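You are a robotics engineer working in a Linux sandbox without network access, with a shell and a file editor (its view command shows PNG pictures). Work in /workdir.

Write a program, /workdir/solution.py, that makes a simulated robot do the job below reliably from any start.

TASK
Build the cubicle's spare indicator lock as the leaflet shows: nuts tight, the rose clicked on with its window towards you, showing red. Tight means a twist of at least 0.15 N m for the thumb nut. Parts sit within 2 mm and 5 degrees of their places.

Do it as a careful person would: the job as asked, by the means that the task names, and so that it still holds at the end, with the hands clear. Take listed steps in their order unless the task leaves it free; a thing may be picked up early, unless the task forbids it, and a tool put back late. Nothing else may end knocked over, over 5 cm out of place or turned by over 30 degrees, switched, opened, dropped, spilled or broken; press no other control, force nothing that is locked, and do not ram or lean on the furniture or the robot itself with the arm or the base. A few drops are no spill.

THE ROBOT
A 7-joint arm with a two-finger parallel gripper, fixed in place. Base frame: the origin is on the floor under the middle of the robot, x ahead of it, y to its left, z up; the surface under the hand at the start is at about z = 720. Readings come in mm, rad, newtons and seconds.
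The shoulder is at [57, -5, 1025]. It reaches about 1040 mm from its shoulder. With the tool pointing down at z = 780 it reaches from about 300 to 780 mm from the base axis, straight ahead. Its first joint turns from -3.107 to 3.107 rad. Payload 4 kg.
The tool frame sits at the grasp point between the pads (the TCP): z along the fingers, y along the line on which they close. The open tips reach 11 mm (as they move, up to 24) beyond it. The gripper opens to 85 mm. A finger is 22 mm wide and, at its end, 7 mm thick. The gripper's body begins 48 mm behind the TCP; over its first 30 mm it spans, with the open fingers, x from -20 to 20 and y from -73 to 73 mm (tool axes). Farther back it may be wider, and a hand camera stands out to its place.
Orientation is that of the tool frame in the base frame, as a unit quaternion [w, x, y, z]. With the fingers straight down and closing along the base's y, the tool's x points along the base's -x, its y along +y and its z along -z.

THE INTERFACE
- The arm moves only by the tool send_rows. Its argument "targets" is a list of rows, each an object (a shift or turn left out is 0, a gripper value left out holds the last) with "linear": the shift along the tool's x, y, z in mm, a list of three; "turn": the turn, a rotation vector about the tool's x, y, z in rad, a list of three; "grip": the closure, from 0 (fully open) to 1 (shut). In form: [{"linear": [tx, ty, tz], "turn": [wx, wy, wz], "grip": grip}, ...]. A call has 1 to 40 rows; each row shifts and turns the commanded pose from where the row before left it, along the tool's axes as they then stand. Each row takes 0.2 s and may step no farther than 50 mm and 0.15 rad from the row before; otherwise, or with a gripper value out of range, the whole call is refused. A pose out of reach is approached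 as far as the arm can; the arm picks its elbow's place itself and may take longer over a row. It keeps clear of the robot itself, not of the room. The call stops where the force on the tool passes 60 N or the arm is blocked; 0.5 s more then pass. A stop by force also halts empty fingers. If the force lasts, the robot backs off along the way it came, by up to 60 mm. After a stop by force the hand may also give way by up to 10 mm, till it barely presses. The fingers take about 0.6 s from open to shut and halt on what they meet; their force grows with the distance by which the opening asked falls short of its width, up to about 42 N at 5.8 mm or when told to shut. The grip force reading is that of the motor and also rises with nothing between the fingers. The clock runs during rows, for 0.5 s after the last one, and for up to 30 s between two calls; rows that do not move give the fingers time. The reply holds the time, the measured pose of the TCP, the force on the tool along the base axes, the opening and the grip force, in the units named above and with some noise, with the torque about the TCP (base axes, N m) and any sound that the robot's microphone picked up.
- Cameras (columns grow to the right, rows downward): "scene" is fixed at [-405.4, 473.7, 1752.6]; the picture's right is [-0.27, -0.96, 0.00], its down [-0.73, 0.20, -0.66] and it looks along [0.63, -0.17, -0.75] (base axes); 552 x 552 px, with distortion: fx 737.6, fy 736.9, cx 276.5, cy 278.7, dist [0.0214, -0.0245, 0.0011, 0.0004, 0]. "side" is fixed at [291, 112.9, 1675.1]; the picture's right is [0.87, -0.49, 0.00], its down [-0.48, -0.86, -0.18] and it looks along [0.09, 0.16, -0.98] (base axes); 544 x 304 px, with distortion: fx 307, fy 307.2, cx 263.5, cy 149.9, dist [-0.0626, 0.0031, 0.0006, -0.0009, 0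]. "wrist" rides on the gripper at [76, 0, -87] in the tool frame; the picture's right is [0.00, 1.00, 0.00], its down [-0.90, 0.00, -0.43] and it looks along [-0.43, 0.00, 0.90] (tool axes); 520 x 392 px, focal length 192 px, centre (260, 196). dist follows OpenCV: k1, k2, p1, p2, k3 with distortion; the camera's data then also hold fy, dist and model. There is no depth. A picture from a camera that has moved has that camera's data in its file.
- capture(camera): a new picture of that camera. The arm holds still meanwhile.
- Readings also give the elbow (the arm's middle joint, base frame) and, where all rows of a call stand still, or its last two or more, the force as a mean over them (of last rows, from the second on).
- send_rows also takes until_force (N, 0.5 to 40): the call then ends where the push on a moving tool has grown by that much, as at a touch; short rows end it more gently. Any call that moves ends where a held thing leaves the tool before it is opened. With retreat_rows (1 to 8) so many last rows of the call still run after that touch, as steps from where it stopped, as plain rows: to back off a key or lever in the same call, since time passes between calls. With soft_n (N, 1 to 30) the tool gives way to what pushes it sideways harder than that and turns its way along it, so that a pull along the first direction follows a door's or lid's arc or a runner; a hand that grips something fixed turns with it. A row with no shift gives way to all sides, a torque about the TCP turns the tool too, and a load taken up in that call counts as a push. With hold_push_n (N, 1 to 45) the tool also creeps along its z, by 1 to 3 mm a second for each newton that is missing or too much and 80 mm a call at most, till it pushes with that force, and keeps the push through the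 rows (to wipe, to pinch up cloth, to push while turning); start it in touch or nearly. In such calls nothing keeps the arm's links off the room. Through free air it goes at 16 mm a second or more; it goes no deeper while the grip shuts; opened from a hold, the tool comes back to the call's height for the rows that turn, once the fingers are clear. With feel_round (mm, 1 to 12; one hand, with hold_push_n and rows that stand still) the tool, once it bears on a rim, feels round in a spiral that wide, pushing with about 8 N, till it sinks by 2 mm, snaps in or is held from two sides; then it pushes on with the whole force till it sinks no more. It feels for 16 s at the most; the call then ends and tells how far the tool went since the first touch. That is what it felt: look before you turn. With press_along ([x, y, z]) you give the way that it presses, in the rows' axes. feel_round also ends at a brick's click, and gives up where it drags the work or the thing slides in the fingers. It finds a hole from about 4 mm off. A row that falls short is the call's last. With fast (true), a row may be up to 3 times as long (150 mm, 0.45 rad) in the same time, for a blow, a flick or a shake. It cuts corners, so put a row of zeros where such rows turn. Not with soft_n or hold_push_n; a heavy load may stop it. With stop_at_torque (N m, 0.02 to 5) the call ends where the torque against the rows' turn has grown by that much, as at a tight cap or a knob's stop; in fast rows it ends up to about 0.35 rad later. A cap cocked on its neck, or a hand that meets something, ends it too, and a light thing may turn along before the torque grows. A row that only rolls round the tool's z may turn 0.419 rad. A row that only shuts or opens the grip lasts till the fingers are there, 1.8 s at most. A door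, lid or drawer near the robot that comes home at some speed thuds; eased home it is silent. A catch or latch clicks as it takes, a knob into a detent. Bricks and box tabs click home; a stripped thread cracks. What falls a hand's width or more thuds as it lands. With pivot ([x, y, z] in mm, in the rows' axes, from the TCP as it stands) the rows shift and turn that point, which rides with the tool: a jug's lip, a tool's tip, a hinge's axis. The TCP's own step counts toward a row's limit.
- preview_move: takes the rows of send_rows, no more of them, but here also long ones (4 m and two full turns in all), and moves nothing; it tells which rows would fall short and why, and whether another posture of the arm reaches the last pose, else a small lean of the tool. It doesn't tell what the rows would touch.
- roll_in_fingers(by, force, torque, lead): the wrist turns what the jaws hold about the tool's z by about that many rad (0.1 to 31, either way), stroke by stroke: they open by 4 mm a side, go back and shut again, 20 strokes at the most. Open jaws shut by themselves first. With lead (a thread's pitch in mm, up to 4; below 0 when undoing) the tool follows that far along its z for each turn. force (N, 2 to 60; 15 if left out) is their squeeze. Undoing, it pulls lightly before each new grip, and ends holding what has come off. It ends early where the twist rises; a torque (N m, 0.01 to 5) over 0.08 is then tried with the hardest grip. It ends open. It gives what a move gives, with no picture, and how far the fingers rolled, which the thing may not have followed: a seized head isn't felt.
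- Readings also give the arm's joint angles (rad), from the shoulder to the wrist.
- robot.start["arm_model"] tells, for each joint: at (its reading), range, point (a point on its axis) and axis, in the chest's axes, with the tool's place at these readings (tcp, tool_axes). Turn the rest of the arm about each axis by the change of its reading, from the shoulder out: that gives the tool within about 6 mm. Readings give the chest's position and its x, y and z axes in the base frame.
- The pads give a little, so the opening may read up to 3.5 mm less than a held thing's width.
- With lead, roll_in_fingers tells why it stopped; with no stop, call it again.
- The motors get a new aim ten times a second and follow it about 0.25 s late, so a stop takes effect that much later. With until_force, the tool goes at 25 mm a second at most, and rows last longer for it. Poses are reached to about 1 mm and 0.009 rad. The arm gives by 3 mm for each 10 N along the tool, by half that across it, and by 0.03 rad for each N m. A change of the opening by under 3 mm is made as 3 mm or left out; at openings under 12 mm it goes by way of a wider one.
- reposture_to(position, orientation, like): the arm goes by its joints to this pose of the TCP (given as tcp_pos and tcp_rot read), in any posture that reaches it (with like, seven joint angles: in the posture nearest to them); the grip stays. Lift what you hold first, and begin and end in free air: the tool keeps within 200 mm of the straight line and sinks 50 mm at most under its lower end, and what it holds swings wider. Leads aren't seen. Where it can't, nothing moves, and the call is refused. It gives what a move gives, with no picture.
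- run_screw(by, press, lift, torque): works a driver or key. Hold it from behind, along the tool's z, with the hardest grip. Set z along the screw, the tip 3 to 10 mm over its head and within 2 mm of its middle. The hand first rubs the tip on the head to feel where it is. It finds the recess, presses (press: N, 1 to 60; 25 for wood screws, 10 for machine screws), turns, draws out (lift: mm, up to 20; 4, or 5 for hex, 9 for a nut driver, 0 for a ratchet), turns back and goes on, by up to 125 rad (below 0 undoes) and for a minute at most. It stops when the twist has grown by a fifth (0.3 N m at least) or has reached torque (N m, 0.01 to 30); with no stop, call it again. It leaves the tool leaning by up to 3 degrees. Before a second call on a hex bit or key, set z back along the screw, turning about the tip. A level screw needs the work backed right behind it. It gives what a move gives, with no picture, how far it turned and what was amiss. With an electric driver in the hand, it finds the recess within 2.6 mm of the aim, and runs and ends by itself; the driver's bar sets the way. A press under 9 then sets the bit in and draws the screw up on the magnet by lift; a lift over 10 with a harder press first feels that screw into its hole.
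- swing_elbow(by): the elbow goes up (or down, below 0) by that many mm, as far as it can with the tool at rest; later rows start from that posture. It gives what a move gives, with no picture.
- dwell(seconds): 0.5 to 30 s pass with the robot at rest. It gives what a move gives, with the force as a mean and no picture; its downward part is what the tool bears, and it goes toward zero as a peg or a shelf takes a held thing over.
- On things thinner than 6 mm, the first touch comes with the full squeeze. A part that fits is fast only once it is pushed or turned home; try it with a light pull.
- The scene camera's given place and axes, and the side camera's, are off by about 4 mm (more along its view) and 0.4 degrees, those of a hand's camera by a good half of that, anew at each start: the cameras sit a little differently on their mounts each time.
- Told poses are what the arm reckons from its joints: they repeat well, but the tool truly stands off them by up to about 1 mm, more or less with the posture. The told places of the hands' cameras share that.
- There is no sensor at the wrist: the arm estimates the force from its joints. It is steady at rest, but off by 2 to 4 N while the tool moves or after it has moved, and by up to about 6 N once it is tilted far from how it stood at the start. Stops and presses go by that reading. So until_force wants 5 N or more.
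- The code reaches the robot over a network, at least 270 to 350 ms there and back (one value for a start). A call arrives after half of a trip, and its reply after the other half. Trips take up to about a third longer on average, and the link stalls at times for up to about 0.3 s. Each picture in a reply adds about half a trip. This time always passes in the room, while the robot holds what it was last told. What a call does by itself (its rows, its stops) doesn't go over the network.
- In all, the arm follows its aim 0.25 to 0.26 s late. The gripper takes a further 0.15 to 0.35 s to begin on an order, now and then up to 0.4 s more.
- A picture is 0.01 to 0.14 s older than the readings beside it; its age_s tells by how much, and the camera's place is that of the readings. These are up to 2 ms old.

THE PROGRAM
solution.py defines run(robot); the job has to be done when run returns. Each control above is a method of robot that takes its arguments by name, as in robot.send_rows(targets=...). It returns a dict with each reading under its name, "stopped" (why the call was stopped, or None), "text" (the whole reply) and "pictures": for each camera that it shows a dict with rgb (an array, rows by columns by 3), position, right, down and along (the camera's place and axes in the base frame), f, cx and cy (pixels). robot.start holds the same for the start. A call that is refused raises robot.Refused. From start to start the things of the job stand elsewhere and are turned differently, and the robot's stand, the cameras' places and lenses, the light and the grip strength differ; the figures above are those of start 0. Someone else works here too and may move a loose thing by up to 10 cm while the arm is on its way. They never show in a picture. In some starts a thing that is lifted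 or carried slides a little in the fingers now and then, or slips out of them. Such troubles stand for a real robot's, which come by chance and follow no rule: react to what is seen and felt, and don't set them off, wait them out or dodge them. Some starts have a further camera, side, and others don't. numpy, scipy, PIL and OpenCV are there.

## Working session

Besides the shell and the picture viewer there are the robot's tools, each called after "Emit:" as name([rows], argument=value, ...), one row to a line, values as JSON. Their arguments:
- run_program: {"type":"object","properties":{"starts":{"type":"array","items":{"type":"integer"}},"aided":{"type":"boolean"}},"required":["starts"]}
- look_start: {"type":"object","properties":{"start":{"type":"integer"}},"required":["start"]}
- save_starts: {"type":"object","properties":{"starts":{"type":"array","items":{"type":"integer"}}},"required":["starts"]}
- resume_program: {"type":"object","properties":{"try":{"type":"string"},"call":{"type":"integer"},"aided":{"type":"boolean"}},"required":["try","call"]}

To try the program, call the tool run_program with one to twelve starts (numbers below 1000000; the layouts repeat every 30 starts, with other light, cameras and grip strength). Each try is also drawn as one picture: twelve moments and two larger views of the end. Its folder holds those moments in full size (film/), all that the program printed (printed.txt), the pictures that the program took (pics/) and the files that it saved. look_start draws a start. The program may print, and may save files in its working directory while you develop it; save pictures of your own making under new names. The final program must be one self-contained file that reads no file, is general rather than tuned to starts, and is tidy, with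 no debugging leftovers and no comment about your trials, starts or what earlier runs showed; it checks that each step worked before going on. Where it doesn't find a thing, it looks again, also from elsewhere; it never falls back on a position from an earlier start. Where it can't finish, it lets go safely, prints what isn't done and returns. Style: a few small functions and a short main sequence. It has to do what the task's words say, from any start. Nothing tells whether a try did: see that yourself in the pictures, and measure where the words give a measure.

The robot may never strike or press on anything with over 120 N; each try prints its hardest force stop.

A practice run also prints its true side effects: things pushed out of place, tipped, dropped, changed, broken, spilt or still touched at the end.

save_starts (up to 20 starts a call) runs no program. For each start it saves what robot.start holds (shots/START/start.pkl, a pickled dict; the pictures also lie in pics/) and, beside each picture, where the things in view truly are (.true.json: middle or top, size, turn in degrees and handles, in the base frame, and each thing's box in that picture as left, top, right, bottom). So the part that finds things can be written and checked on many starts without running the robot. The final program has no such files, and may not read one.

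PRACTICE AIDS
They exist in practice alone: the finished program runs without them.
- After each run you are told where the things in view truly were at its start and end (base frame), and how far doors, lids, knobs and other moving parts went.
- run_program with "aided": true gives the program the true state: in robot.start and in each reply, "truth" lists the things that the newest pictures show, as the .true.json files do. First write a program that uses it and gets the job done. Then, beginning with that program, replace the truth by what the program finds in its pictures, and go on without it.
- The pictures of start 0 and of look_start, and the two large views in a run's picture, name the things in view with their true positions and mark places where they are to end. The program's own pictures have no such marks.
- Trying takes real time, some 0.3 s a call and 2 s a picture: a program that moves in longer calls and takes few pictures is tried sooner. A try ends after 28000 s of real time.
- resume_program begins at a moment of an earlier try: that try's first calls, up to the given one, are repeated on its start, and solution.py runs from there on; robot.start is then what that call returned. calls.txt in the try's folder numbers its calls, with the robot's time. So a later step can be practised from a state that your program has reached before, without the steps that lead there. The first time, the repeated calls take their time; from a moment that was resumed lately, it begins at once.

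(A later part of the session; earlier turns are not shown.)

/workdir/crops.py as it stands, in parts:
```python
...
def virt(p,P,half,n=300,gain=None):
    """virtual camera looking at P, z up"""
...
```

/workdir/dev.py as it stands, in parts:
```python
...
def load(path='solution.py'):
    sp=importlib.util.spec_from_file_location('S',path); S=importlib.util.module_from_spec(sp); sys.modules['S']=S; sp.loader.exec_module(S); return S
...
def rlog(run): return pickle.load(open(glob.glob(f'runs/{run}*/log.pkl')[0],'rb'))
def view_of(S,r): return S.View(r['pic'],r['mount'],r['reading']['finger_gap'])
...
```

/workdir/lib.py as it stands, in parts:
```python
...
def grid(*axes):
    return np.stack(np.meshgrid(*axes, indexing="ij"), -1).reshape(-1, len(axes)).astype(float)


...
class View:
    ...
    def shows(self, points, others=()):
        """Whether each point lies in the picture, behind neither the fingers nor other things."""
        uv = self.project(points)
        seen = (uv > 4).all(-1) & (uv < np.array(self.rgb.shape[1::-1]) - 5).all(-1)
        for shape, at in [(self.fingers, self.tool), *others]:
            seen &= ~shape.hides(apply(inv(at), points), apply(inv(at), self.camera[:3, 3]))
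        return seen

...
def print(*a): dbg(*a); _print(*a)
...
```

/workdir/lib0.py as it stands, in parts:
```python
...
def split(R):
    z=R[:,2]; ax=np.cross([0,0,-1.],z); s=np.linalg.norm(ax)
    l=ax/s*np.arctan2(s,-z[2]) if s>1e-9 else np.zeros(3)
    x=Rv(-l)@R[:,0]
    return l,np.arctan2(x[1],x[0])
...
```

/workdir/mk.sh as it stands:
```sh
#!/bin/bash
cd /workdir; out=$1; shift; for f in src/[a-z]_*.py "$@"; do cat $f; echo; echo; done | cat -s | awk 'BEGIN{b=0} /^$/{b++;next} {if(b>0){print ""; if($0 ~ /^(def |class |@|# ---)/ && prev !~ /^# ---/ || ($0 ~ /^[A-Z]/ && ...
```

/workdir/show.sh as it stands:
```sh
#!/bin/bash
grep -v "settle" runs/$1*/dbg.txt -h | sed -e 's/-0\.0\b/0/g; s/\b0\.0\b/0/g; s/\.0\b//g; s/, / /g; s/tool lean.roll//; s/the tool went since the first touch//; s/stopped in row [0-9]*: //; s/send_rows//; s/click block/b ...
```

```bash
cd /workdir && cat > mkfinal.sh <<'EOF'
#!/bin/bash
cd /workdir; ./mk.sh /tmp/final_raw.py; grep -v '#DBG' /tmp/final_raw.py > ${1:-solution.py}; python -m pyflakes ${1:-solution.py} 2>/dev/null; python -c "import ast,sys; ast.parse(open('${1:-solution.py}').read())"; wc ${1:-solution.py}
EOF
chmod +x mkfinal.sh; ./mkfinal.sh; for s in 91 105; do echo "=== $s"; ./show.sh 021_start$s | cut -c1-210 | head -150; done
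```

```text
 1341  8577 65054 solution.py
=== 91
== [] t 0 call 0
rough case [1.5 48.6 -5.6 -1.5 -0.8 -0.2] 0.36
mount [-0.7 0.6 2.5 0.1 0.2 0.1] cover [475.2 425 736.5 -0.1 -0.1 -45] 0.52 [0.69 0.71 0.69 0.69 0.64]
rough case [1.5 47.8 -0.5 0.1 0 0] 0.56
  case 2 [-0.2 0.1 0.2 0 0 0] 0.57 0.54
board [528.7 477.5 728.7 0 0 -45] [2.3 -2.4 0 0 0 0] 0.58 case [-0.9 50.2 0 0 0 0]
bias [-1.5 -0.6  0.3]
  find disc 1 0.62 [187.5 -37.9 0.1 -0.2 -0.4 -141.7]
  find left nut 1 0.62 [169.4 -126.6 -0.1 0.2 0.1 45]
  find right nut 1 0.68 [235.4 -32.9 -0.3 0.2 0.1 129]
  find hub 1 0.39 [-255 -45.9 -0.1 0 0.1 33.1]
  find rose 1 0.56 [217.5 83.4 -0.1 0.4 -0.5 90.1]
  find bar 1 0.47 [-185.4 39.9 0.7 0.7 -0.1 9.9]
  find block 1 0.56 [-117.9 -86.7 0.1 0.3 0.1 -64.4]
  find hub 2 0.39 [-255 -45.9 -0.1 0 0.1 33.1]
== ['block'] t 74.7 call 32
  examine block 0 [-112 -100.4 4.4 25.4 70.1 95]
Trouble: the block is not where it was.
== ['block'] t 126.6 call 41
  case 8 [0 -0.3 -0.1 0 -0.1 -0.1] 0.49 0.46
  case 3 [0 0.2 0.1 0 0 0] 0.51 0.49
  find block 1 0.63 [-119.2 -24.2 -0.4 -0.2 0.2 -29.5]
  examine block 0.65 [-119.3 -24.1 0.1 0.2 0.1 -29.4]
  plan block cost 0.49 seats True room 1 w 30 grasp [ 0.   0.  28.4] lean 0  [[0 -130] [0 -93]]
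  pregrasp [0 0 0 0 0 0.6] 0.48
  gripped 30 40.6 [0 -0.4 0.7 -0.1 0.1 0.2]
  DROP block 0.64 [-65.2 22.7 55.6 0 0.1 -10.5]
Trouble: dropped on purpose.
== ['block'] t 224.6 call 83
  case 8 [0.1 -0.1 -0.1 0 0 0.1] 0.45 0.44
  case 3 [0 0 0.2 0.1 0 -0.2] 0.55 0.54
  find block 1 0.62 [-69.9 -20.1 0.1 -0.1 0.1 0.1]
  examine block 0.6 [-70 -20.1 -0.2 -0.1 0.3 0.4]
  plan block cost 0.49 seats True room 1 w 30 grasp [ 0.   0.  28.4] lean 0  [[0 -96] [0 -94]]
  pregrasp [-0.2 -0.1 0 0 0 0.5] 0.36
  gripped 30 41.1 [0.1 -0.3 -0.4 -0.1 0 0.4]
  held 30 [-0.4 0.1 0 0 0 -0.3] 0.34 [-1.7 0 1.5 -0.1 0.9 -0.1] 0.37 true [-0.1 0.6 -0.3] T180
  case 1 [-0.2 0.1 0 0 0 0] 0.54 0.47
  lowered [-0.2 -0.1 3.4 0.1 0.1 -0.2] [-2.7 1.2 1.5] True
    at [-0.2 -0.1 3.4 0.1 0.1 -0.2]
    at [-0.2 -0.1 3.4 0.1 0.1 -0.2]
== ['block'] t 337.6 call 133
  case 3 [0 0.2 0 0 0 0] 0.52 0.5
  sits block [0.3 -0.4 0 0.1 -0.4 -0.8] 0.54 0.54
  case 3 [0 0 0 0 0 0] 0.52 0.52
== ['hub'] t 348.1 call 140
  examine hub 0.54 [-255 -45.9 0.5 0.2 0 34.9]
  plan hub cost 0.00 seats True room 4.6 w 15.6 grasp [ 0.   0.  34.1] lean 0  [[0 -78] [0 -92]]
  pregrasp [0 -0.1 0 0 0 -1.1] 0.43
  gripped 16 41.2 [0.4 0.4 0.5 -0.1 0.1 0]
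   !call 156  388.5 [315.6 623.6 818] 0 the held thing left the tool []
Trouble: the move ended early: the held thing left the tool; the commanded pose is now the measured one.
== ['hub'] t 391.7 call 158
  case 8 [-0.1 -0.1 -0.1 0 0 0.2] 0.5 0.48
  case 3 [0 0.1 -0.1 0.1 0 -0.2] 0.55 0.54
  find hub 1 0.43 [-255.4 -45.4 -0.1 -0.1 0.2 26.1]
  examine hub 0.55 [-255.8 -45.6 0 0.1 0.2 28.3]
  plan hub cost 0.00 seats True room 4.6 w 15.6 grasp [ 0.   0.  34.1] lean 0  [[0 -84] [0 -92]]
  pregrasp [-0.2 0 0 0 0 -0.4] 0.4
  gripped 16 40.6 [-0.1 0.3 0.5 0.1 0.1 -0.1]
  held 16 [-0.6 0.2 0 -0.1 0 0.8] 0.38 [-0.9 0.2 0.1 -0.1 0.7 1] 0.40 true [-0.2 -0.3 -0.1] T0
  case 1 [-0.1 0 0 0 0 -0.1] 0.51 0.5
  lowered [0 0.1 1.4 -0.2 -0.2 -0.2] [-2.6 -0.5 1.3] True
    at [0 0.1 1.4 -0.2 -0.2 -0.2]
    at [0 0.1 1.4 -0.2 -0.2 -0.2]
== ['hub'] t 501.4 call 210
  case 3 [0.1 -0.1 -0.1 0 0 0] 0.55 0.54
  sits hub [-0.5 0.5 0.1 1.3 0.7 -5] 0.43 0.51
  case 3 [0 0 -0.1 0 0 0] 0.55 0.55
== ['bar'] t 512.4 call 217
    resync [0.1 -0.4 -2.7 0.2 -0.2 -0.1]
  examine bar 0.58 [-185.8 40.6 0.1 1.4 -0.3 10.3]
  plan bar cost 0.48 seats True room 2.8 w 15.8 grasp [-3.   0.  32.1] lean 0  [[0 85] [0 92]]
  pregrasp [0.1 -0.2 0 0 0 -0.2] 0.46
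  gripped 16 41.3 [0.2 -0.7 0.4 -1.6 0.2 0]
   !call 233  555 [421.7 638.5 815.9] 0 the held thing left the tool []
Trouble: the move ended early: the held thing left the tool; the commanded pose is now the measured one.
== ['bar'] t 558 call 235
  case 8 [0 0 -0.2 0 0 0.1] 0.46 0.46
  case 3 [0.1 0 -0.1 0.1 0 -0.1] 0.56 0.55
  find bar 1 0.47 [-185.7 42.9 0.3 0.9 -0.3 10.1]
  examine bar 0.54 [-185.9 43.4 0.5 1.4 -0.3 10.5]
  plan bar cost 0.58 seats True room 2.8 w 15.8 grasp [-3.   0.  32.1] lean 0  [[0 85] [0 92]]
  pregrasp [0.1 -0.3 0 0 0 0.3] 0.51
  gripped 16 40.5 [-0.4 -1 0.5 -2 0.3 0.2]
  held 16 [0.2 -0.3 0 0.1 0 0.7] 0.38 [-0.5 -0.3 2.2 0.1 -1.2 0.9] 0.39 true [-0.4 0.6 1.2] T2
  case 1 [0.1 0 0 0 0 0.1] 0.58 0.56
  lowered [0 0.4 1.3 0 0 -0.4] [-1.8 1.4 2.3] True
    at [0 0.4 1.3 0 0 -0.4]
    at [0 0.4 1.3 0 0 -0.4]
== ['bar'] t 666.6 call 283
  case 3 [0 0 -0.5 0 0 0] 0.56 0.51
  sits bar [0.2 0.4 -0.2 1.1 -0.4 0.6] 0.53 0.53
  case 3 [0 0 -0.5 0 0 0] 0.56 0.5
== ['cover'] t 677.5 call 290
  examine cover 0.63 [-1 -75 7.7 -0.2 -0.1 0]
  plan cover cost 0.04 seats True room 3.5 w 56 grasp [ 0.   0.  16.1] lean 0  [[0 -91] [0 -91]]
  pregrasp [0.1 -0.1 0 0 0 0] 0.64
  gripped 56.2 41 [0.1 0.4 -0.2 0 -0.1 -0.4]
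  DROP cover 0.1 [-0.9 -63.2 43.8 -0.1 -0.1 0.4]
Trouble: dropped on purpose.
== ['cover'] t 729.2 call 311
  case 8 [0.2 -0.1 -0.1 0 -0.1 0] 0.48 0.47
    resync [0 -2 1.8 -0.1 0 -0.3]
  case 3 [-0.2 0.1 -0.3 0 0 -0.1] 0.58 0.53
  find cover 1 0.74 [-0.6 -63.2 7.8 -0.7 -0.2 0.5]
  examine cover 0.64 [-0.9 -63.3 7.8 -0.2 -0.2 0.5]
    pressed 10 {} [-3.4 -1.7 10.8] None []
    eased [-1.2 0.6 1.9] [-0.9 0.2 -0.1 0 -0.1 0]
    pressed 10 {} [9.9 -16.9 11.8] None []
    eased [10.4 -14.6 4.2] [0.8 0.2 -0.3 -0.1 -0.3 0]
    pressed 10 {} [4.5 -8.8 9.1] None []
    eased [3.2 -3.1 4.5] [-0.1 -3.7 -0.2 0.5 0.2 -0.1]
    resync [-2.8 -6 2.7 0.7 -0.1 -0.1]
== ['cover'] t 859.3 call 351
  examine cover 0.01 [-249.5 -34.3 5.2 0 0.2 -6.7]
Trouble: the cover is not where it was.
== ['cover'] t 886.8 call 360
  case 8 [2.7 -2.6 -0.6 0 0 -1.3] 0.08 0.06
rough case [-88.9 52.1 0.2 -0.1 0.1 -4.3] 0.44
  case 3 [0.1 0.3 -0.2 0.1 0 0] 0.56 0.5
  find cover 1 0.06 [222.5 -121.1 1 -0.3 0 0.2]
  find disc 1 0.24 [84.8 -53.9 -2.4 -0.3 0 -153.7]
  find left nut 1 0.61 [68.2 -136.1 -0.4 0.3 0 -47]
  find right nut 1 0.63 [140.7 -47.5 -0.4 0.1 0.1 -99]
  find rose 1 0.06 [223 -35.3 -9.9 0 0 -78.5]
  find cover 2 0.48 [-132.6 -47.9 5.9 -12.4 0.8 -5.4]
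  find disc 2 0.59 [91.7 -49.2 0.9 42.6 13 -140.2]
  find rose 2 0.06 [223.3 -33.4 12.5 150.5 85.1 -28.2]
  examine cover 0.5 [-132.8 -47.9 6 -12.5 0.5 -5.3]
    pressed 10 {} [-1 0 7.8] None []
    eased [-0.6 1 4] [-0.3 -0.1 -0.1 0 0.3 0]
    pressed 10 {} [1.4 -5 7.4] None []
    eased [2.2 -2.1 3] [0.1 -1 0 -0.1 0.2 0]
    pressed 10 {} [3.3 -9.6 8.9] None []
    eased [3.1 -3.5 2.9] [0.1 -3.7 -0.2 0.2 0 0.2]
    resync [-0.8 -6.8 1.2 0.5 0 -0.1]
== ['cover'] t 1035 call 400
  examine cover 0.05 [-244.3 -40.8 -0.2 10.2 178.5 15.1]
Trouble: the cover is not where it was.
== ['cover'] t 1062.9 call 409
    resync [-0.8 3.1 -0.9 0.2 -0.2 -0.2]
  case 8 [-0.2 -0.3 -0.2 0 0 -0.1] 0.51 0.45
  case 3 [0.1 0.3 0 0 0 0.2] 0.57 0.49
  find cover 1 0.44 [-156 -49.3 5.5 -1.6 -3.6 -5.2]
  find rose 1 0.05 [243 -26.3 -10.2 0 -0.1 -136]
  find rose 2 0.07 [223.6 -33.9 19.1 127.7 118.8 -17.5]
  examine cover 0.68 [-155.7 -49.2 6.8 -0.4 -6.1 -4.7]
  plan cover cost 0.31 seats True room 2.9 w 56 grasp [ 6.   0.  16.1] lean 0  [[6 -109] [0 -101]]
  pregrasp [-0.1 0.1 0 0 0 0.1] 0.62
=== 105
== [] t 0 call 0
rough case [-4.4 48.8 -7.5 -0.9 0.4 -0.1] 0.35
mount [0.1 1.6 3.3 0.1 0 -0.3] cover [473 424.9 736.5 0 0.1 135.1] 0.33 [0.46 0.41 0.5  0.47 0.45]
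rough case [-3 47 -0.4 0.1 -0.2 0.1] 0.51
  case 2 [0.2 0.3 0.2 0 0 0] 0.56 0.45
board [526 477.8 728.8 0 0 -45] [-3.1 -3 0 0 0 0] 0.43 case [0.3 50.3 0 0 0 0.2]
bias [ 0.2 -0.1  0.2]
  find disc 1 0.7 [170.1 -21.9 0 0 0.1 134.9]
  find left nut 1 0.7 [99.2 -37 -0.7 -0.4 -0.1 69]
  find right nut 1 0.68 [166.2 -87 -1 -0.1 0.2 -3]
  find hub 1 0.55 [-188.6 -120.8 0.1 0.1 0.4 -147.4]
  find rose 1 0.63 [261.3 -133.6 -0.2 0.1 0.2 -103.6]
  find bar 1 0.43 [-167 5.9 -0.8 0.4 0.3 -65.8]
  find block 1 0.61 [-186.5 109.8 0.2 -0.3 0.5 -45.6]
== ['block'] t 78 call 32
  examine block 0.62 [-186.1 110 0.1 0.4 -0.2 -45.9]
  plan block cost 1.00 seats True room 1 w 30 grasp [ 6.7 -0.  27.2] lean 15  [[15 30] [15 87]]
  pregrasp [0 0.2 0 0 0 0.2] 0.49
  gripped 30.1 29.7 [0.5 -0.1 -0.2 -0.2 0.1 -0.2]
  DROP block 0.33 [-139.1 90.7 56.5 0.4 -0.7 -31.1]
Trouble: dropped on purpose.
== ['block'] t 131.9 call 52
  case 8 [-0.4 -0.3 0.1 0 0 0] 0.46 0.4
  case 3 [0.2 0.1 -0.3 0.1 0 0] 0.54 0.5
  find block 1 0.6 [-138.9 90.9 0.3 0 0.1 -31.4]
  examine block 0.65 [-138.9 91 -0.3 0.1 -0.1 -30.8]
  plan block cost 0.98 seats True room 1 w 30 grasp [ 5.3  0.  29.7] lean 15  [[15 -132] [15 -93]]
  pregrasp [-0.1 0.4 0 0 0 0.2] 0.37
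  gripped 30.1 29.9 [0.7 0.2 1.1 0 0 0]
  held 30.1 [-0.1 0 0 0 0 0.1] 0.37 [-0.7 0 1.4 0.1 -1.3 0.2] 0.42 true [0.7 -0.3 -1] T0
  case 1 [-0.2 0.1 0 0 0 0] 0.5 0.43
  lowered [-0.5 -0.5 4.9 -0.1 -0.1 -0.2] [2 0.4 2.5] True
    at [-0.5 -0.5 4.9 -0.1 -0.1 -0.2]
    at [-0.5 -0.5 4.9 -0.1 -0.1 -0.2]
== ['block'] t 245.5 call 100
  case 3 [-0.1 0.1 -0.4 0 0 0] 0.55 0.5
  sits block [0 0 -0.1 -0.4 -0.1 1.2] 0.6 0.6
  case 3 [0 0 0 0 0 0] 0.55 0.55
== ['hub'] t 256.7 call 107
  examine hub 0.52 [-189 -121.1 -0.3 0.2 0.3 -150.8]
  plan hub cost 0.00 seats True room 4.7 w 15.6 grasp [ 0.   0.  34.1] lean 0  [[0 99] [0 -92]]
  pregrasp [-0.3 0.1 0 0 0 0.3] 0.44
  gripped 16.1 29.5 [-0.1 -0.1 0.7 -0.2 -0.1 -0.2]
  DROP hub 0.96 [-21.5 42.6 49.3 0.2 -0.1 10.3]
Trouble: dropped on purpose.
== ['hub'] t 323.9 call 127
  case 8 [0 0.2 0.4 0 0 0.2] 0.47 0.44
  case 3 [-0.1 -0.3 0.2 0.1 0 -0.2] 0.54 0.47
  find hub 1 0 False
  find hub 2 0 False
  on case 0.53 [-21.8 -13.8 14.5 -0.1 0.4 32.8]
  case 3 [0 0.2 0.3 0 0 0] 0.53 0.5
  sits hub [0 0.2 -7.9 -0.6 1.1 -2.2] 0.16 0.02
  examine hub 0.5 [-21.8 36.4 14.2 -0.2 0.2 32.4]
  plan hub cost 1.17 seats True room 0.6 w 15.6 grasp [ 0.   0.  37.6] lean 0  [[0 90] [0 58]]
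  pregrasp [0 -0.3 0 0 0 -1.2] 0.3
  gripped 16.1 29.8 [0.3 -0.1 -0.8 -0.2 -0.1 0.1]
  held 16.1 [0.4 0.1 0 0 0 0.7] 0.27 [-0.5 0 0 -0.2 2.1 4.8] 0.28 true [-0.1 0.2 0.5] T0
  case 1 [0.1 -0.6 0 0 0 0] 0.48 0.4
  lowered [0.1 0.1 2.5 0.2 0 -0.1] [1.5 -2.1 -0.5] True
    at [0.1 0.1 2.5 0.2 0 -0.1]
    pressed 8 {'feel_round': 1.5} [-1.7 -3.5 7] None [': [0.1 0.2 -0.1]']
    eased [-0.2 -2 3.9] [0.1 -0.2 0 -0.2 0.1 -0.5]
    at [-0.1 0.5 0.4 0.5 -0.1 -0.2]
    resync [0.3 -1 4.2 0.1 0.2 -0.5]
== ['hub'] t 472.7 call 179
  case 3 [0.3 0 0.2 0 0 0] 0.56 0.5
  sits hub [-0.3 0.6 0.8 1.1 1 0] 0.38 0.43
  case 3 [0 0 0.2 0 0 0] 0.56 0.56
== ['bar'] t 483.4 call 186
  examine bar 0.45 [-166.7 5.4 -0.7 0 0.1 -65.9]
  plan bar cost 0.15 seats True room 2.8 w 15.8 grasp [-3.   0.  32.1] lean 0  [[0 9] [0 92]]
  pregrasp [0.2 -0.3 0 0 0 0] 0.56
  gripped 16.1 30.3 [-0.7 -0.2 -0.3 0 0 -0.3]
  DROP bar 0.36 [-95.9 20.6 56.6 -0.1 -0.3 -43]
Trouble: dropped on purpose.
== ['bar'] t 538 call 207
  case 8 [-0.4 -0.1 0.6 0 0 0] 0.46 0.39
  case 3 [0.2 0.4 0.2 0 0 0.2] 0.48 0.4
  find bar 1 0.17 [-39.9 -158.5 -12.8 0.6 -2.8 179.9]
  find bar 2 0.32 [-98.4 17.7 9.1 75.4 -49 -56.4]
  examine bar 0.19 [-95.3 19.2 14.5 95.4 -63.4 -47.8]
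Trouble: the bar is not where it was.
== ['bar'] t 640.4 call 239
  case 8 [-0.3 -0.1 0.3 0 0 -0.2] 0.46 0.43
  case 3 [0.2 0 0.6 0.1 0 0.1] 0.52 0.46
  find bar 1 0.12 [202.1 -154.9 -7.9 -0.1 -2 179.9]
  find bar 2 0.25 [216.7 -133.5 25.2 -0.8 159.4 82.7]
  examine bar 0.18 [205.8 -146.8 24 -0.2 132.2 122]
Trouble: the bar is not where it was.
== ['bar'] t 743.9 call 271
  case 8 [-0.1 0.1 0.3 0 0 -0.1] 0.46 0.45
  case 3 [0.1 -0.1 0.2 0.1 0 0.1] 0.52 0.5
  find bar 1 0.15 [-207.9 -153.7 -5.9 1.1 0.1 0.1]
  find bar 2 0.2 [216.5 -126.1 12.8 3.9 -80 155.6]
  on case 0.26 [24.3 13.5 33.6 -77 1.8 2.7]
  examine bar 0.15 [214.8 -142.4 2 -0.4 -0.8 -180]
Trouble: the bar is not where it was.
== ['bar'] t 848.7 call 303
  case 8 [-0.3 0 0.4 0 0 -0.2] 0.45 0.4
  case 3 [0.2 0 0.3 0 0 0.1] 0.53 0.49
  find bar 1 0.16 [-33 -156.3 -9.8 -0.3 1 -179.9]
  find bar 2 0.23 [216.9 -134 24.4 -0.1 159.6 82.8]
  examine bar 0.16 [213.4 -147.3 10.5 -8.3 125.4 121.7]
Trouble: the bar is not where it was.
== ['bar'] t 954.8 call 335
    resync [-1.9 1.2 1.2 0.1 -0.3 0.2]
  case 8 [-0.1 0.2 0.1 0 0 0] 0.47 0.46
  case 3 [0.3 -0.2 0.2 0 0 0.1] 0.51 0.45
  find bar 1 0.16 [-33.5 -153.8 -6.2 -0.2 0.2 -179.8]
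  find bar 2 0.23 [215.9 -134.7 23.4 -3.7 158.6 81.8]
  examine bar 0.18 [203.4 -134.1 21.9 84.6 0.3 -0.7]
Trouble: the bar is not where it was.
== ['bar'] t 1060.5 call 367
    resync [-0.3 -0.4 2.6 -0.4 -0.6 -0.3]
  case 8 [-0.1 0.1 0.5 0 0 -0.2] 0.48 0.43
  case 3 [0.1 -0.1 0.3 0.1 0 0.1] 0.51 0.5
  find bar 1 0.13 [-37.5 -156.1 -9.8 -0.2 2 -179.9]
  find bar 2 0.19 [-91.5 0.5 8.2 -54.4 -83.5 84.4]
  on case 0.27 [-41.7 -21.8 22.4 -35.3 5.8 0.5]
Trouble: the bar is not to be seen.
== ['bar'] t 1142.9 call 392
  case 8 [-0.1 0.3 0.1 0 0 -0.1] 0.47 0.43
  case 3 [0.1 -0.4 0.3 0.1 0 0.1] 0.53 0.39
  find bar 1 0.14 [-21.8 -154.5 -7.3 0.7 0.1 0.2]
  find bar 2 0.29 [-98.4 18.1 8.7 77.4 -50.5 -55.7]
  examine bar 0.2 [-95.4 19.2 14.5 95.5 -63.2 -47.8]
Trouble: the bar is not where it was.
== ['bar'] t 1241.2 call 424
    resync [0.2 -0.6 -2.5 -0.2 -0.1 0]
    resync [-0.3 0.7 2.6 0.2 -0.3 0.1]
  case 8 [0 0.2 0.4 0 0 -0.2] 0.47 0.44
  case 3 [0.2 0 0.3 0.1 0 0.2] 0.53 0.49
  find bar 1 0.18 [-36.6 -155.3 -8.3 -0.3 1.5 -180]
  find bar 2 0.19 [-91.3 0.5 8.1 -53.2 -83 85]
  on case 0.27 [-38.7 -18.7 34 -22.1 -16.2 0.3]
Trouble: the bar is not to be seen.
== ['bar'] t 1323.2 call 449
  case 8 [-0.4 0.2 0.2 0 0 -0.1] 0.5 0.42
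  case 3 [0.2 -0.1 0.5 0.1 0 0.1] 0.55 0.48
  find bar 1 0.14 [44.2 -156.2 -9.9 1.3 -0.2 0.1]
  find bar 2 0.27 [-97.8 18.1 8.8 80.2 -52.5 -55]
  examine bar 0.16 [-95.4 17.3 14 99.5 -66.3 -45.5]
Trouble: the bar is not where it was.
== ['bar'] t 1431 call 483
  case 8 [-0.1 0 0.2 0 0 -0.2] 0.45 0.42
    resync [-2.8 -0.4 0 0.1 0.2 0]
  case 3 [0.1 -0.1 0.4 0 0 0.3] 0.53 0.47
  find bar 1 0.15 [155.7 -155 -7.4 0.5 -0.1 -0.3]
  find bar 2 0.21 [216.2 -132.8 27.2 -6.4 157.5 82.2]
```

View /workdir/start0/pics/000_wrist.png

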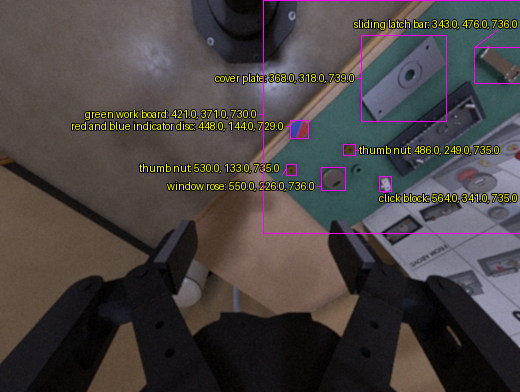

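```bash
cd /workdir && for d in runs/01[2-9]_* runs/02*; do [ -f $d/dbg.txt ] || continue; g=$(grep -c "gripped" $d/dbg.txt); awk -v d=$d -v g=$g '/^==/{p=$2" "$3} /!call.*held thing left/{s=s" | "p" "$5" "$6" "$7} /has slid/{s=s" | slid "p} /is not where it was/{m++} END{print d, "grips",g, "notwhere",m+0, s}' $d/dbg.txt; done
```

```text
runs/013_start33 grips 11 notwhere 0 
runs/013_start52 grips 8 notwhere 0 
runs/014_start33 grips 1 notwhere 0 
runs/015_start31 grips 12 notwhere 1  | slid ['crank hub'] | ['right nut'] [570.4, 309.4, 793.2]
runs/015_start32 grips 0 notwhere 0 
runs/015_start36 grips 12 notwhere 1  | ['left nut'] [324.9, 453.5, 797.1] | slid ['rose'] t
runs/015_start47 grips 10 notwhere 0 
runs/015_start50 grips 2 notwhere 3 
runs/015_start82 grips 7 notwhere 0  | ['latch bar'] [655.6, 418.8, 798.7] | ['latch bar'] [653.8, 415.3, 797.2]
runs/017_start32 grips 9 notwhere 0 
runs/017_start38 grips 10 notwhere 0  | slid ['latch bar']
runs/017_start41 grips 12 notwhere 0  | ['crank hub'] [210.2, 484.4, 788.2] | ['crank hub'] [317.5, 460.1, 820.1]
runs/017_start49 grips 10 notwhere 1 
runs/017_start50 grips 10 notwhere 0 
runs/017_start54 grips 10 notwhere 0 
runs/017_start56 grips 16 notwhere 1  | ['left nut'] [567.5, 243.0, 795.8]
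runs/017_start60 grips 11 notwhere 2 
runs/017_start63 grips 11 notwhere 0 
runs/017_start82 grips 8 notwhere 1 
runs/018_start38 grips 8 notwhere 5  |  [437.6, -70.5, 765.7]
runs/018_start60 grips 6 notwhere 0  |  [357.4, 328.7, 762.7]
runs/019_start32 grips 1 notwhere 1 
runs/020_start32 grips 1 notwhere 0  |  [401.2, 428.6, 750.8] |  [403.2, 430.7, 757.2]
runs/021_start100 grips 18 notwhere 3  | slid ['rose'] t
runs/021_start103 grips 14 notwhere 0  | ['left nut'] [566.5, 129.7, 801.0]
runs/021_start104 grips 7 notwhere 2 
runs/021_start105 grips 5 notwhere 12 
runs/021_start106 grips 15 notwhere 2 
runs/021_start108 grips 10 notwhere 1  | ['left nut'] [462.4, 434.0, 805.7]
runs/021_start115 grips 2 notwhere 0 
runs/021_start118 grips 4 notwhere 2 
runs/021_start119 grips 13 notwhere 1 
runs/021_start91 grips 9 notwhere 3  | ['crank hub'] [315.6, 623.6, 818.0] | ['latch bar'] [421.7, 638.5, 815.9]
runs/021_start97 grips 12 notwhere 1  | ['click block'] [533.8, 437.5, 814.0] | ['latch bar'] [489.8, 430.6, 816.9] | slid ['latch bar'] | ['latch bar'] [526.4, 452.5, 815.4] | slid ['latch bar'] | slid ['latch bar']
```

```bash
cd /workdir && ./show.sh 021_start97 | grep -v "^  case\|resync\|    at \|eased" | cut -c1-170 | sed -n 14,90p
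```

```text
== ['block'] t 75.8 call 32
  examine block 0.64 [-241.6 -11.8 0 0.3 0.3 -43.3]
  plan block cost 0.49 seats True room 1 w 30 grasp [ 0.   0.  28.4] lean 0  [[0 37] [0 99]]
  pregrasp [-0.2 0 0 0 0 -0.1] 0.52
  gripped 30 36.6 [0.1 0.3 -0.4 -0.2 0 -0.4]
   !call 48  123.1 [533.8 437.5 814] 0 the held thing left the tool []
Trouble: the move ended early: the held thing left the tool; the commanded pose is now the measured one.
== ['block'] t 125.9 call 50
  find block 1 0.19 [-153.6 14.8 6.9 0.1 0 -24.7]
  find block 2 0.26 [-157.6 24.5 10.8 -46.9 87.3 -91.8]
  examine block 0.56 [-157.1 12.5 13 0.3 -0.1 155]
  plan block cost 0.49 seats True room 1 w 30 grasp [ 0.   0.  28.4] lean 0  [[0 64] [0 -81]]
  pregrasp [0 0.5 0 0 0 0] 0.41
  gripped 30 36.3 [-0.5 -0.4 0.4 0 0 -0.4]
  held 30 [-0.4 0 0 0 0.1 -0.8] 0.39 [-1.3 0.1 0.5 0.2 2 -0.7] 0.41 true [-5.6 -0.7 -0.3] T1
  lowered [-0.2 -0.4 4.4 0 0 0.1] [0.7 -0.9 2] True
== ['block'] t 253.6 call 97
  sits block [-0.2 -0.4 0.1 0.2 0.8 0.1] 0.48 0.48
== ['hub'] t 264.6 call 104
  examine hub 0.5 [-113.4 63.1 0.6 0.1 -0.2 113.8]
  plan hub cost 0.00 seats True room 4.9 w 15.6 grasp [ 0.   0.  34.1] lean 0  [[0 26] [0 -79]]
  pregrasp [0.1 0 0 0 0 0.4] 0.42
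  gripped 16 36.9 [-0.6 0.1 -0.2 -0.1 0.1 0]
  DROP hub 0.51 [-64.9 57.3 47.4 0 0 59.2]
Trouble: dropped on purpose.
== ['hub'] t 321.4 call 123
  find hub 1 0.49 [-137.1 61.5 0.6 -0.3 0 107.9]
  examine hub 0.51 [-137.2 61.4 0.8 0.3 -0.1 109.7]
  plan hub cost 0.00 seats True room 4.9 w 15.6 grasp [ 0.   0.  34.1] lean 0  [[0 20] [0 -79]]
  pregrasp [0 0.1 0 0 0 -0.2] 0.41
  gripped 16 36.5 [-0.3 -0.2 0 0 0.2 -0.1]
  held 16 [0 0.1 0 0 0 0.8] 0.27 [-0.6 0.1 1 0 0.2 0.8] 0.29 true [-0.1 0 0.8] T1
  lowered [0.2 0.4 0.7 0 -0.1 0] [0.6 -1.4 5.5] False
== ['hub'] t 435.6 call 173
  sits hub [-0.3 0.4 0.7 0.3 0.9 -0.5] 0.39 0.45
== ['bar'] t 446.8 call 180
  examine bar 0.52 [-167.4 -20.2 0.2 -0.1 0.2 -93.8]
  plan bar cost 0.15 seats True room 2.8 w 15.8 grasp [-3.   0.  32.1] lean 0  [[0 -6] [0 105]]
  pregrasp [0.3 0 0 0 0 0] 0.51
  gripped 16 36.7 [0 -0.1 -0.2 -0.2 -0.1 -0.2]
   !call 197  500 [489.8 430.6 816.9] 0 the held thing left the tool []
Trouble: the move ended early: the held thing left the tool; the commanded pose is now the measured one.
== ['bar'] t 503.1 call 199
  find bar 1 0.36 [-200.2 -16.6 -0.5 -1 0 -87.5]
  examine bar 0.29 [-199.6 -16.4 -2.3 -6.4 -8.1 -88]
  plan bar cost 2.60 seats False room 3.4 w 15.8 grasp [-1.   0.  32.1] lean 0  [[9 -4] [0 -2]]
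  pregrasp [-0.2 -0.1 0 0 0 -0.2] 0.29
  gripped 16 36.2 [-0.1 0 0 -0.1 0.1 0]
  lowered [-0.1 -0.1 7 0.2 -0.3 0] [0.1 -0.3 1.4] True
== ['bar'] t 622 call 247
  examine bar 0.36 [-180.7 26.4 -0.3 -1.2 0.2 -88]
  plan bar cost 0.15 seats True room 2.8 w 15.8 grasp [-3.   0.  32.1] lean 0  [[0 -1] [0 105]]
  pregrasp [0.2 0.1 0 0 0 0.1] 0.41
  gripped 16 36.9 [-0.7 0 -1.3 0.1 0.6 0.2]
  held 16 [-0.2 0 0 0 -0.1 -0.1] 0.22 [3.3 0 2.1 0 -5 0.1] 0.38 true [0.2 0.6 0.3] T179
Trouble: the bar has slid in the fingers.
  lowered [-1.1 -0.3 3 -0.3 0.3 0.1] [0.4 -0.6 0.8] True
== ['bar'] t 687.1 call 276
  examine bar 0.38 [-180.9 24.9 -0.2 -0.6 0.4 -88.1]
  plan bar cost 0.15 seats True room 2.8 w 15.8 grasp [-3.   0.  32.1] lean 0  [[0 -2] [0 105]]
  pregrasp [0.3 0.3 0 0 0 0.4] 0.44
  gripped 16 37.1 [-0.8 -0.2 0.1 -0.3 0.1 0.2]
   !call 291  724.9 [526.4 452.5 815.4] 0 the held thing left the tool []
Trouble: the move ended early: the held thing left the tool; the commanded pose is now the measured one.
== ['bar'] t 727.9 call 293
  find bar 1 0.33 [-168.2 26.2 0.5 -0.1 -0.3 -82.8]
  examine bar 0.37 [-168.2 26.2 -0.2 -0.5 0.1 -82.5]
  plan bar cost 0.15 seats True room 2.8 w 15.8 grasp [-3.   0.  32.1] lean 0  [[0 5] [0 105]]
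  pregrasp [0.2 0.4 0 0 0 0.2] 0.22
  gripped 16 36.5 [-0.8 0.1 0.2 -0.2 0.1 0]
  held 16 [0 0.1 0 0 -0.1 0] 0.26 [2.7 0.1 1.3 0 -3.7 0] 0.39 true [-0.3 0.1 0.5] T180
Trouble: the bar has slid in the fingers.
  lowered [0.1 0.1 3.2 0.1 0.1 0.1] [0.4 -0.7 1.8] True
== ['bar'] t 853.1 call 343
  examine bar 0.4 [-168.7 24.5 -0.3 -0.6 0.9 -82.4]
  plan bar cost 0.15 seats True room 2.8 w 15.8 grasp [-3.   0.  32.1] lean 0  [[0 5] [0 105]]
  pregrasp [0.2 0.5 0 0 0 0.4] 0.31
```

```bash
cd /workdir && export OMP_NUM_THREADS=1 OPENBLAS_NUM_THREADS=1 && cat crops.py | head -30; cat > t32.py <<'EOF'
from dev import *
import pickle,glob
S=load('lib.py')
# all examine triples with the truth, to one file
out=[]
for f in sorted(glob.glob('runs/01[57]_*/log.pkl')+glob.glob('runs/021_*/log.pkl')):
    L=pickle.load(open(f,'rb')); run=f.split('/')[1]
    odd={}
    for r in L:
        for t in r['truth'] or []:
            if t.get('tilt',0)>100: odd.setdefault((t['name'],round(t['tilt'],-1)),[]).append(r['n'])
    print(run,len(L),{k:(v[0],v[-1],len(v)) for k,v in odd.items()})
EOF
python t32.py
```

```text
import pickle, sys, numpy as np, cv2
def virt(p,P,half,n=300,gain=None):
    """virtual camera looking at P, z up"""
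    c=p['position']; d=P-c; D=np.linalg.norm(d); d/=D
    r=np.cross(d,[0,0,1.]); 
    if np.linalg.norm(r)<0.3: r=p['right']-d*(d@p['right'])
    r/=np.linalg.norm(r); dn=np.cross(d,r)
    hx,hy=half if isinstance(half,tuple) else (half,half)
    s,t=np.meshgrid(np.linspace(-hx,hx,n),np.linspace(-hy,hy,int(n*hy/hx)))
    Q=P-c+s[...,None]*r+t[...,None]*dn
    z=Q@p['along']; x=p['cx']+p['f']*(Q@p['right'])/z; y=p['cy']+p['f']*(Q@p['down'])/z
    im=cv2.remap(p['rgb'],(x-.5).astype(np.float32),(y-.5).astype(np.float32),cv2.INTER_CUBIC)
    im=(255*(im/max(60,np.percentile(im,99.5))).clip(0,1)**0.7).astype(np.uint8)
    return im[...,::-1]
def grid(ims,cols):
    h=max(i.shape[0] for i in ims); w=max(i.shape[1] for i in ims)
    M=np.zeros(((len(ims)+cols-1)//cols*h,cols*w,3),np.uint8)
    for k,im in enumerate(ims): M[k//cols*h:k//cols*h+im.shape[0],k%cols*w:k%cols*w+im.shape[1]]=im
    return M
if __name__=='__main__':
    log=pickle.load(open('runs/006_start6/log.pkl','rb'))
    C=dict(block=([247,411,735],22),hub=([321,254,727],22),disc=([401,210,738],24),nut=([448,255,735],18),rose=([593,336,736],30),bar=([352,506,736],48),cover=([368,318,739],72),case=([456,407,748],80))
    for names,out,n,cols in ((['block','hub'],'a',260,6),(['disc','nut','rose'],'b',220,7),(['bar'],'c',380,4),(['case'],'d',520,3)):
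        ims=[virt(r['pictures']['wrist'],np.array(C[r['tag']][0],float),C[r['tag']][1],n) for r in log if r['tag'] in names]
        cv2.imwrite(f'v/{out}.png',grid(ims,cols))
015_start31 114 {}
015_start32 0 {}
015_start36 116 {}
015_start47 84 {}
015_start50 81 {('thumb nut', 180): (126, 213, 39)}
015_start82 88 {}
017_start32 90 {}
017_start38 95 {}
017_start41 135 {}
017_start49 108 {}
017_start50 94 {}
017_start54 95 {}
017_start56 154 {}
017_start60 133 {}
017_start63 98 {}
017_start82 100 {}
021_start100 256 {}
021_start103 168 {}
021_start104 162 {('thumb nut', 180): (338, 755, 58)}
021_start105 267 {}
021_start106 237 {('thumb nut', 180): (633, 1044, 58)}
021_start108 178 {('thumb nut', 180): (317, 736, 53)}
021_start115 193 {}
021_start118 129 {}
021_start119 170 {}
021_start91 224 {('click block', 180): (86, 672, 190)}
021_start97 190 {('sliding latch bar', 180): (202, 390, 50), ('sliding latch bar', 170): (403, 711, 74)}
```

```bash
cd /workdir && export OMP_NUM_THREADS=1 OPENBLAS_NUM_THREADS=1 && cat > t33.py <<'EOF'
from dev import *
from crops import virt
import pickle,glob
S=load('lib.py')
ims=[]
for run in ['015_start50','021_start104','021_start106','021_start108']:
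    L=rlog(run)
    for want in (180,0):
        c=[]
        for r in L:
            for t in r['truth'] or []:
                if t['name']=='thumb nut' and abs(t['tilt']-want)<3 and t['centre'][2]<740 and not r['load']:
                    v=view_of(S,r); P=np.array(t['centre'],float)
                    if v.shows(P[None]).all(): c.append((np.linalg.norm(v.camera[:3,3]-P),r['n'],r,P))
        c.sort(key=lambda a:a[:2])
        for d,n,r,P in c[:3]:
            im=np.ascontiguousarray(virt(r['pic'],P,18,210)); cv2.putText(im,f'{run[9:]} T{want} d{d:.0f} n{n}',(3,14),0,.45,(0,255,255),1); ims.append(im)
        ims+= [np.zeros((5,5,3),np.uint8)]*(3-len(c[:3]))
cv2.imwrite('v/a.png',grid(ims,6))
EOF
python t33.py
```

```text
(no output)
```

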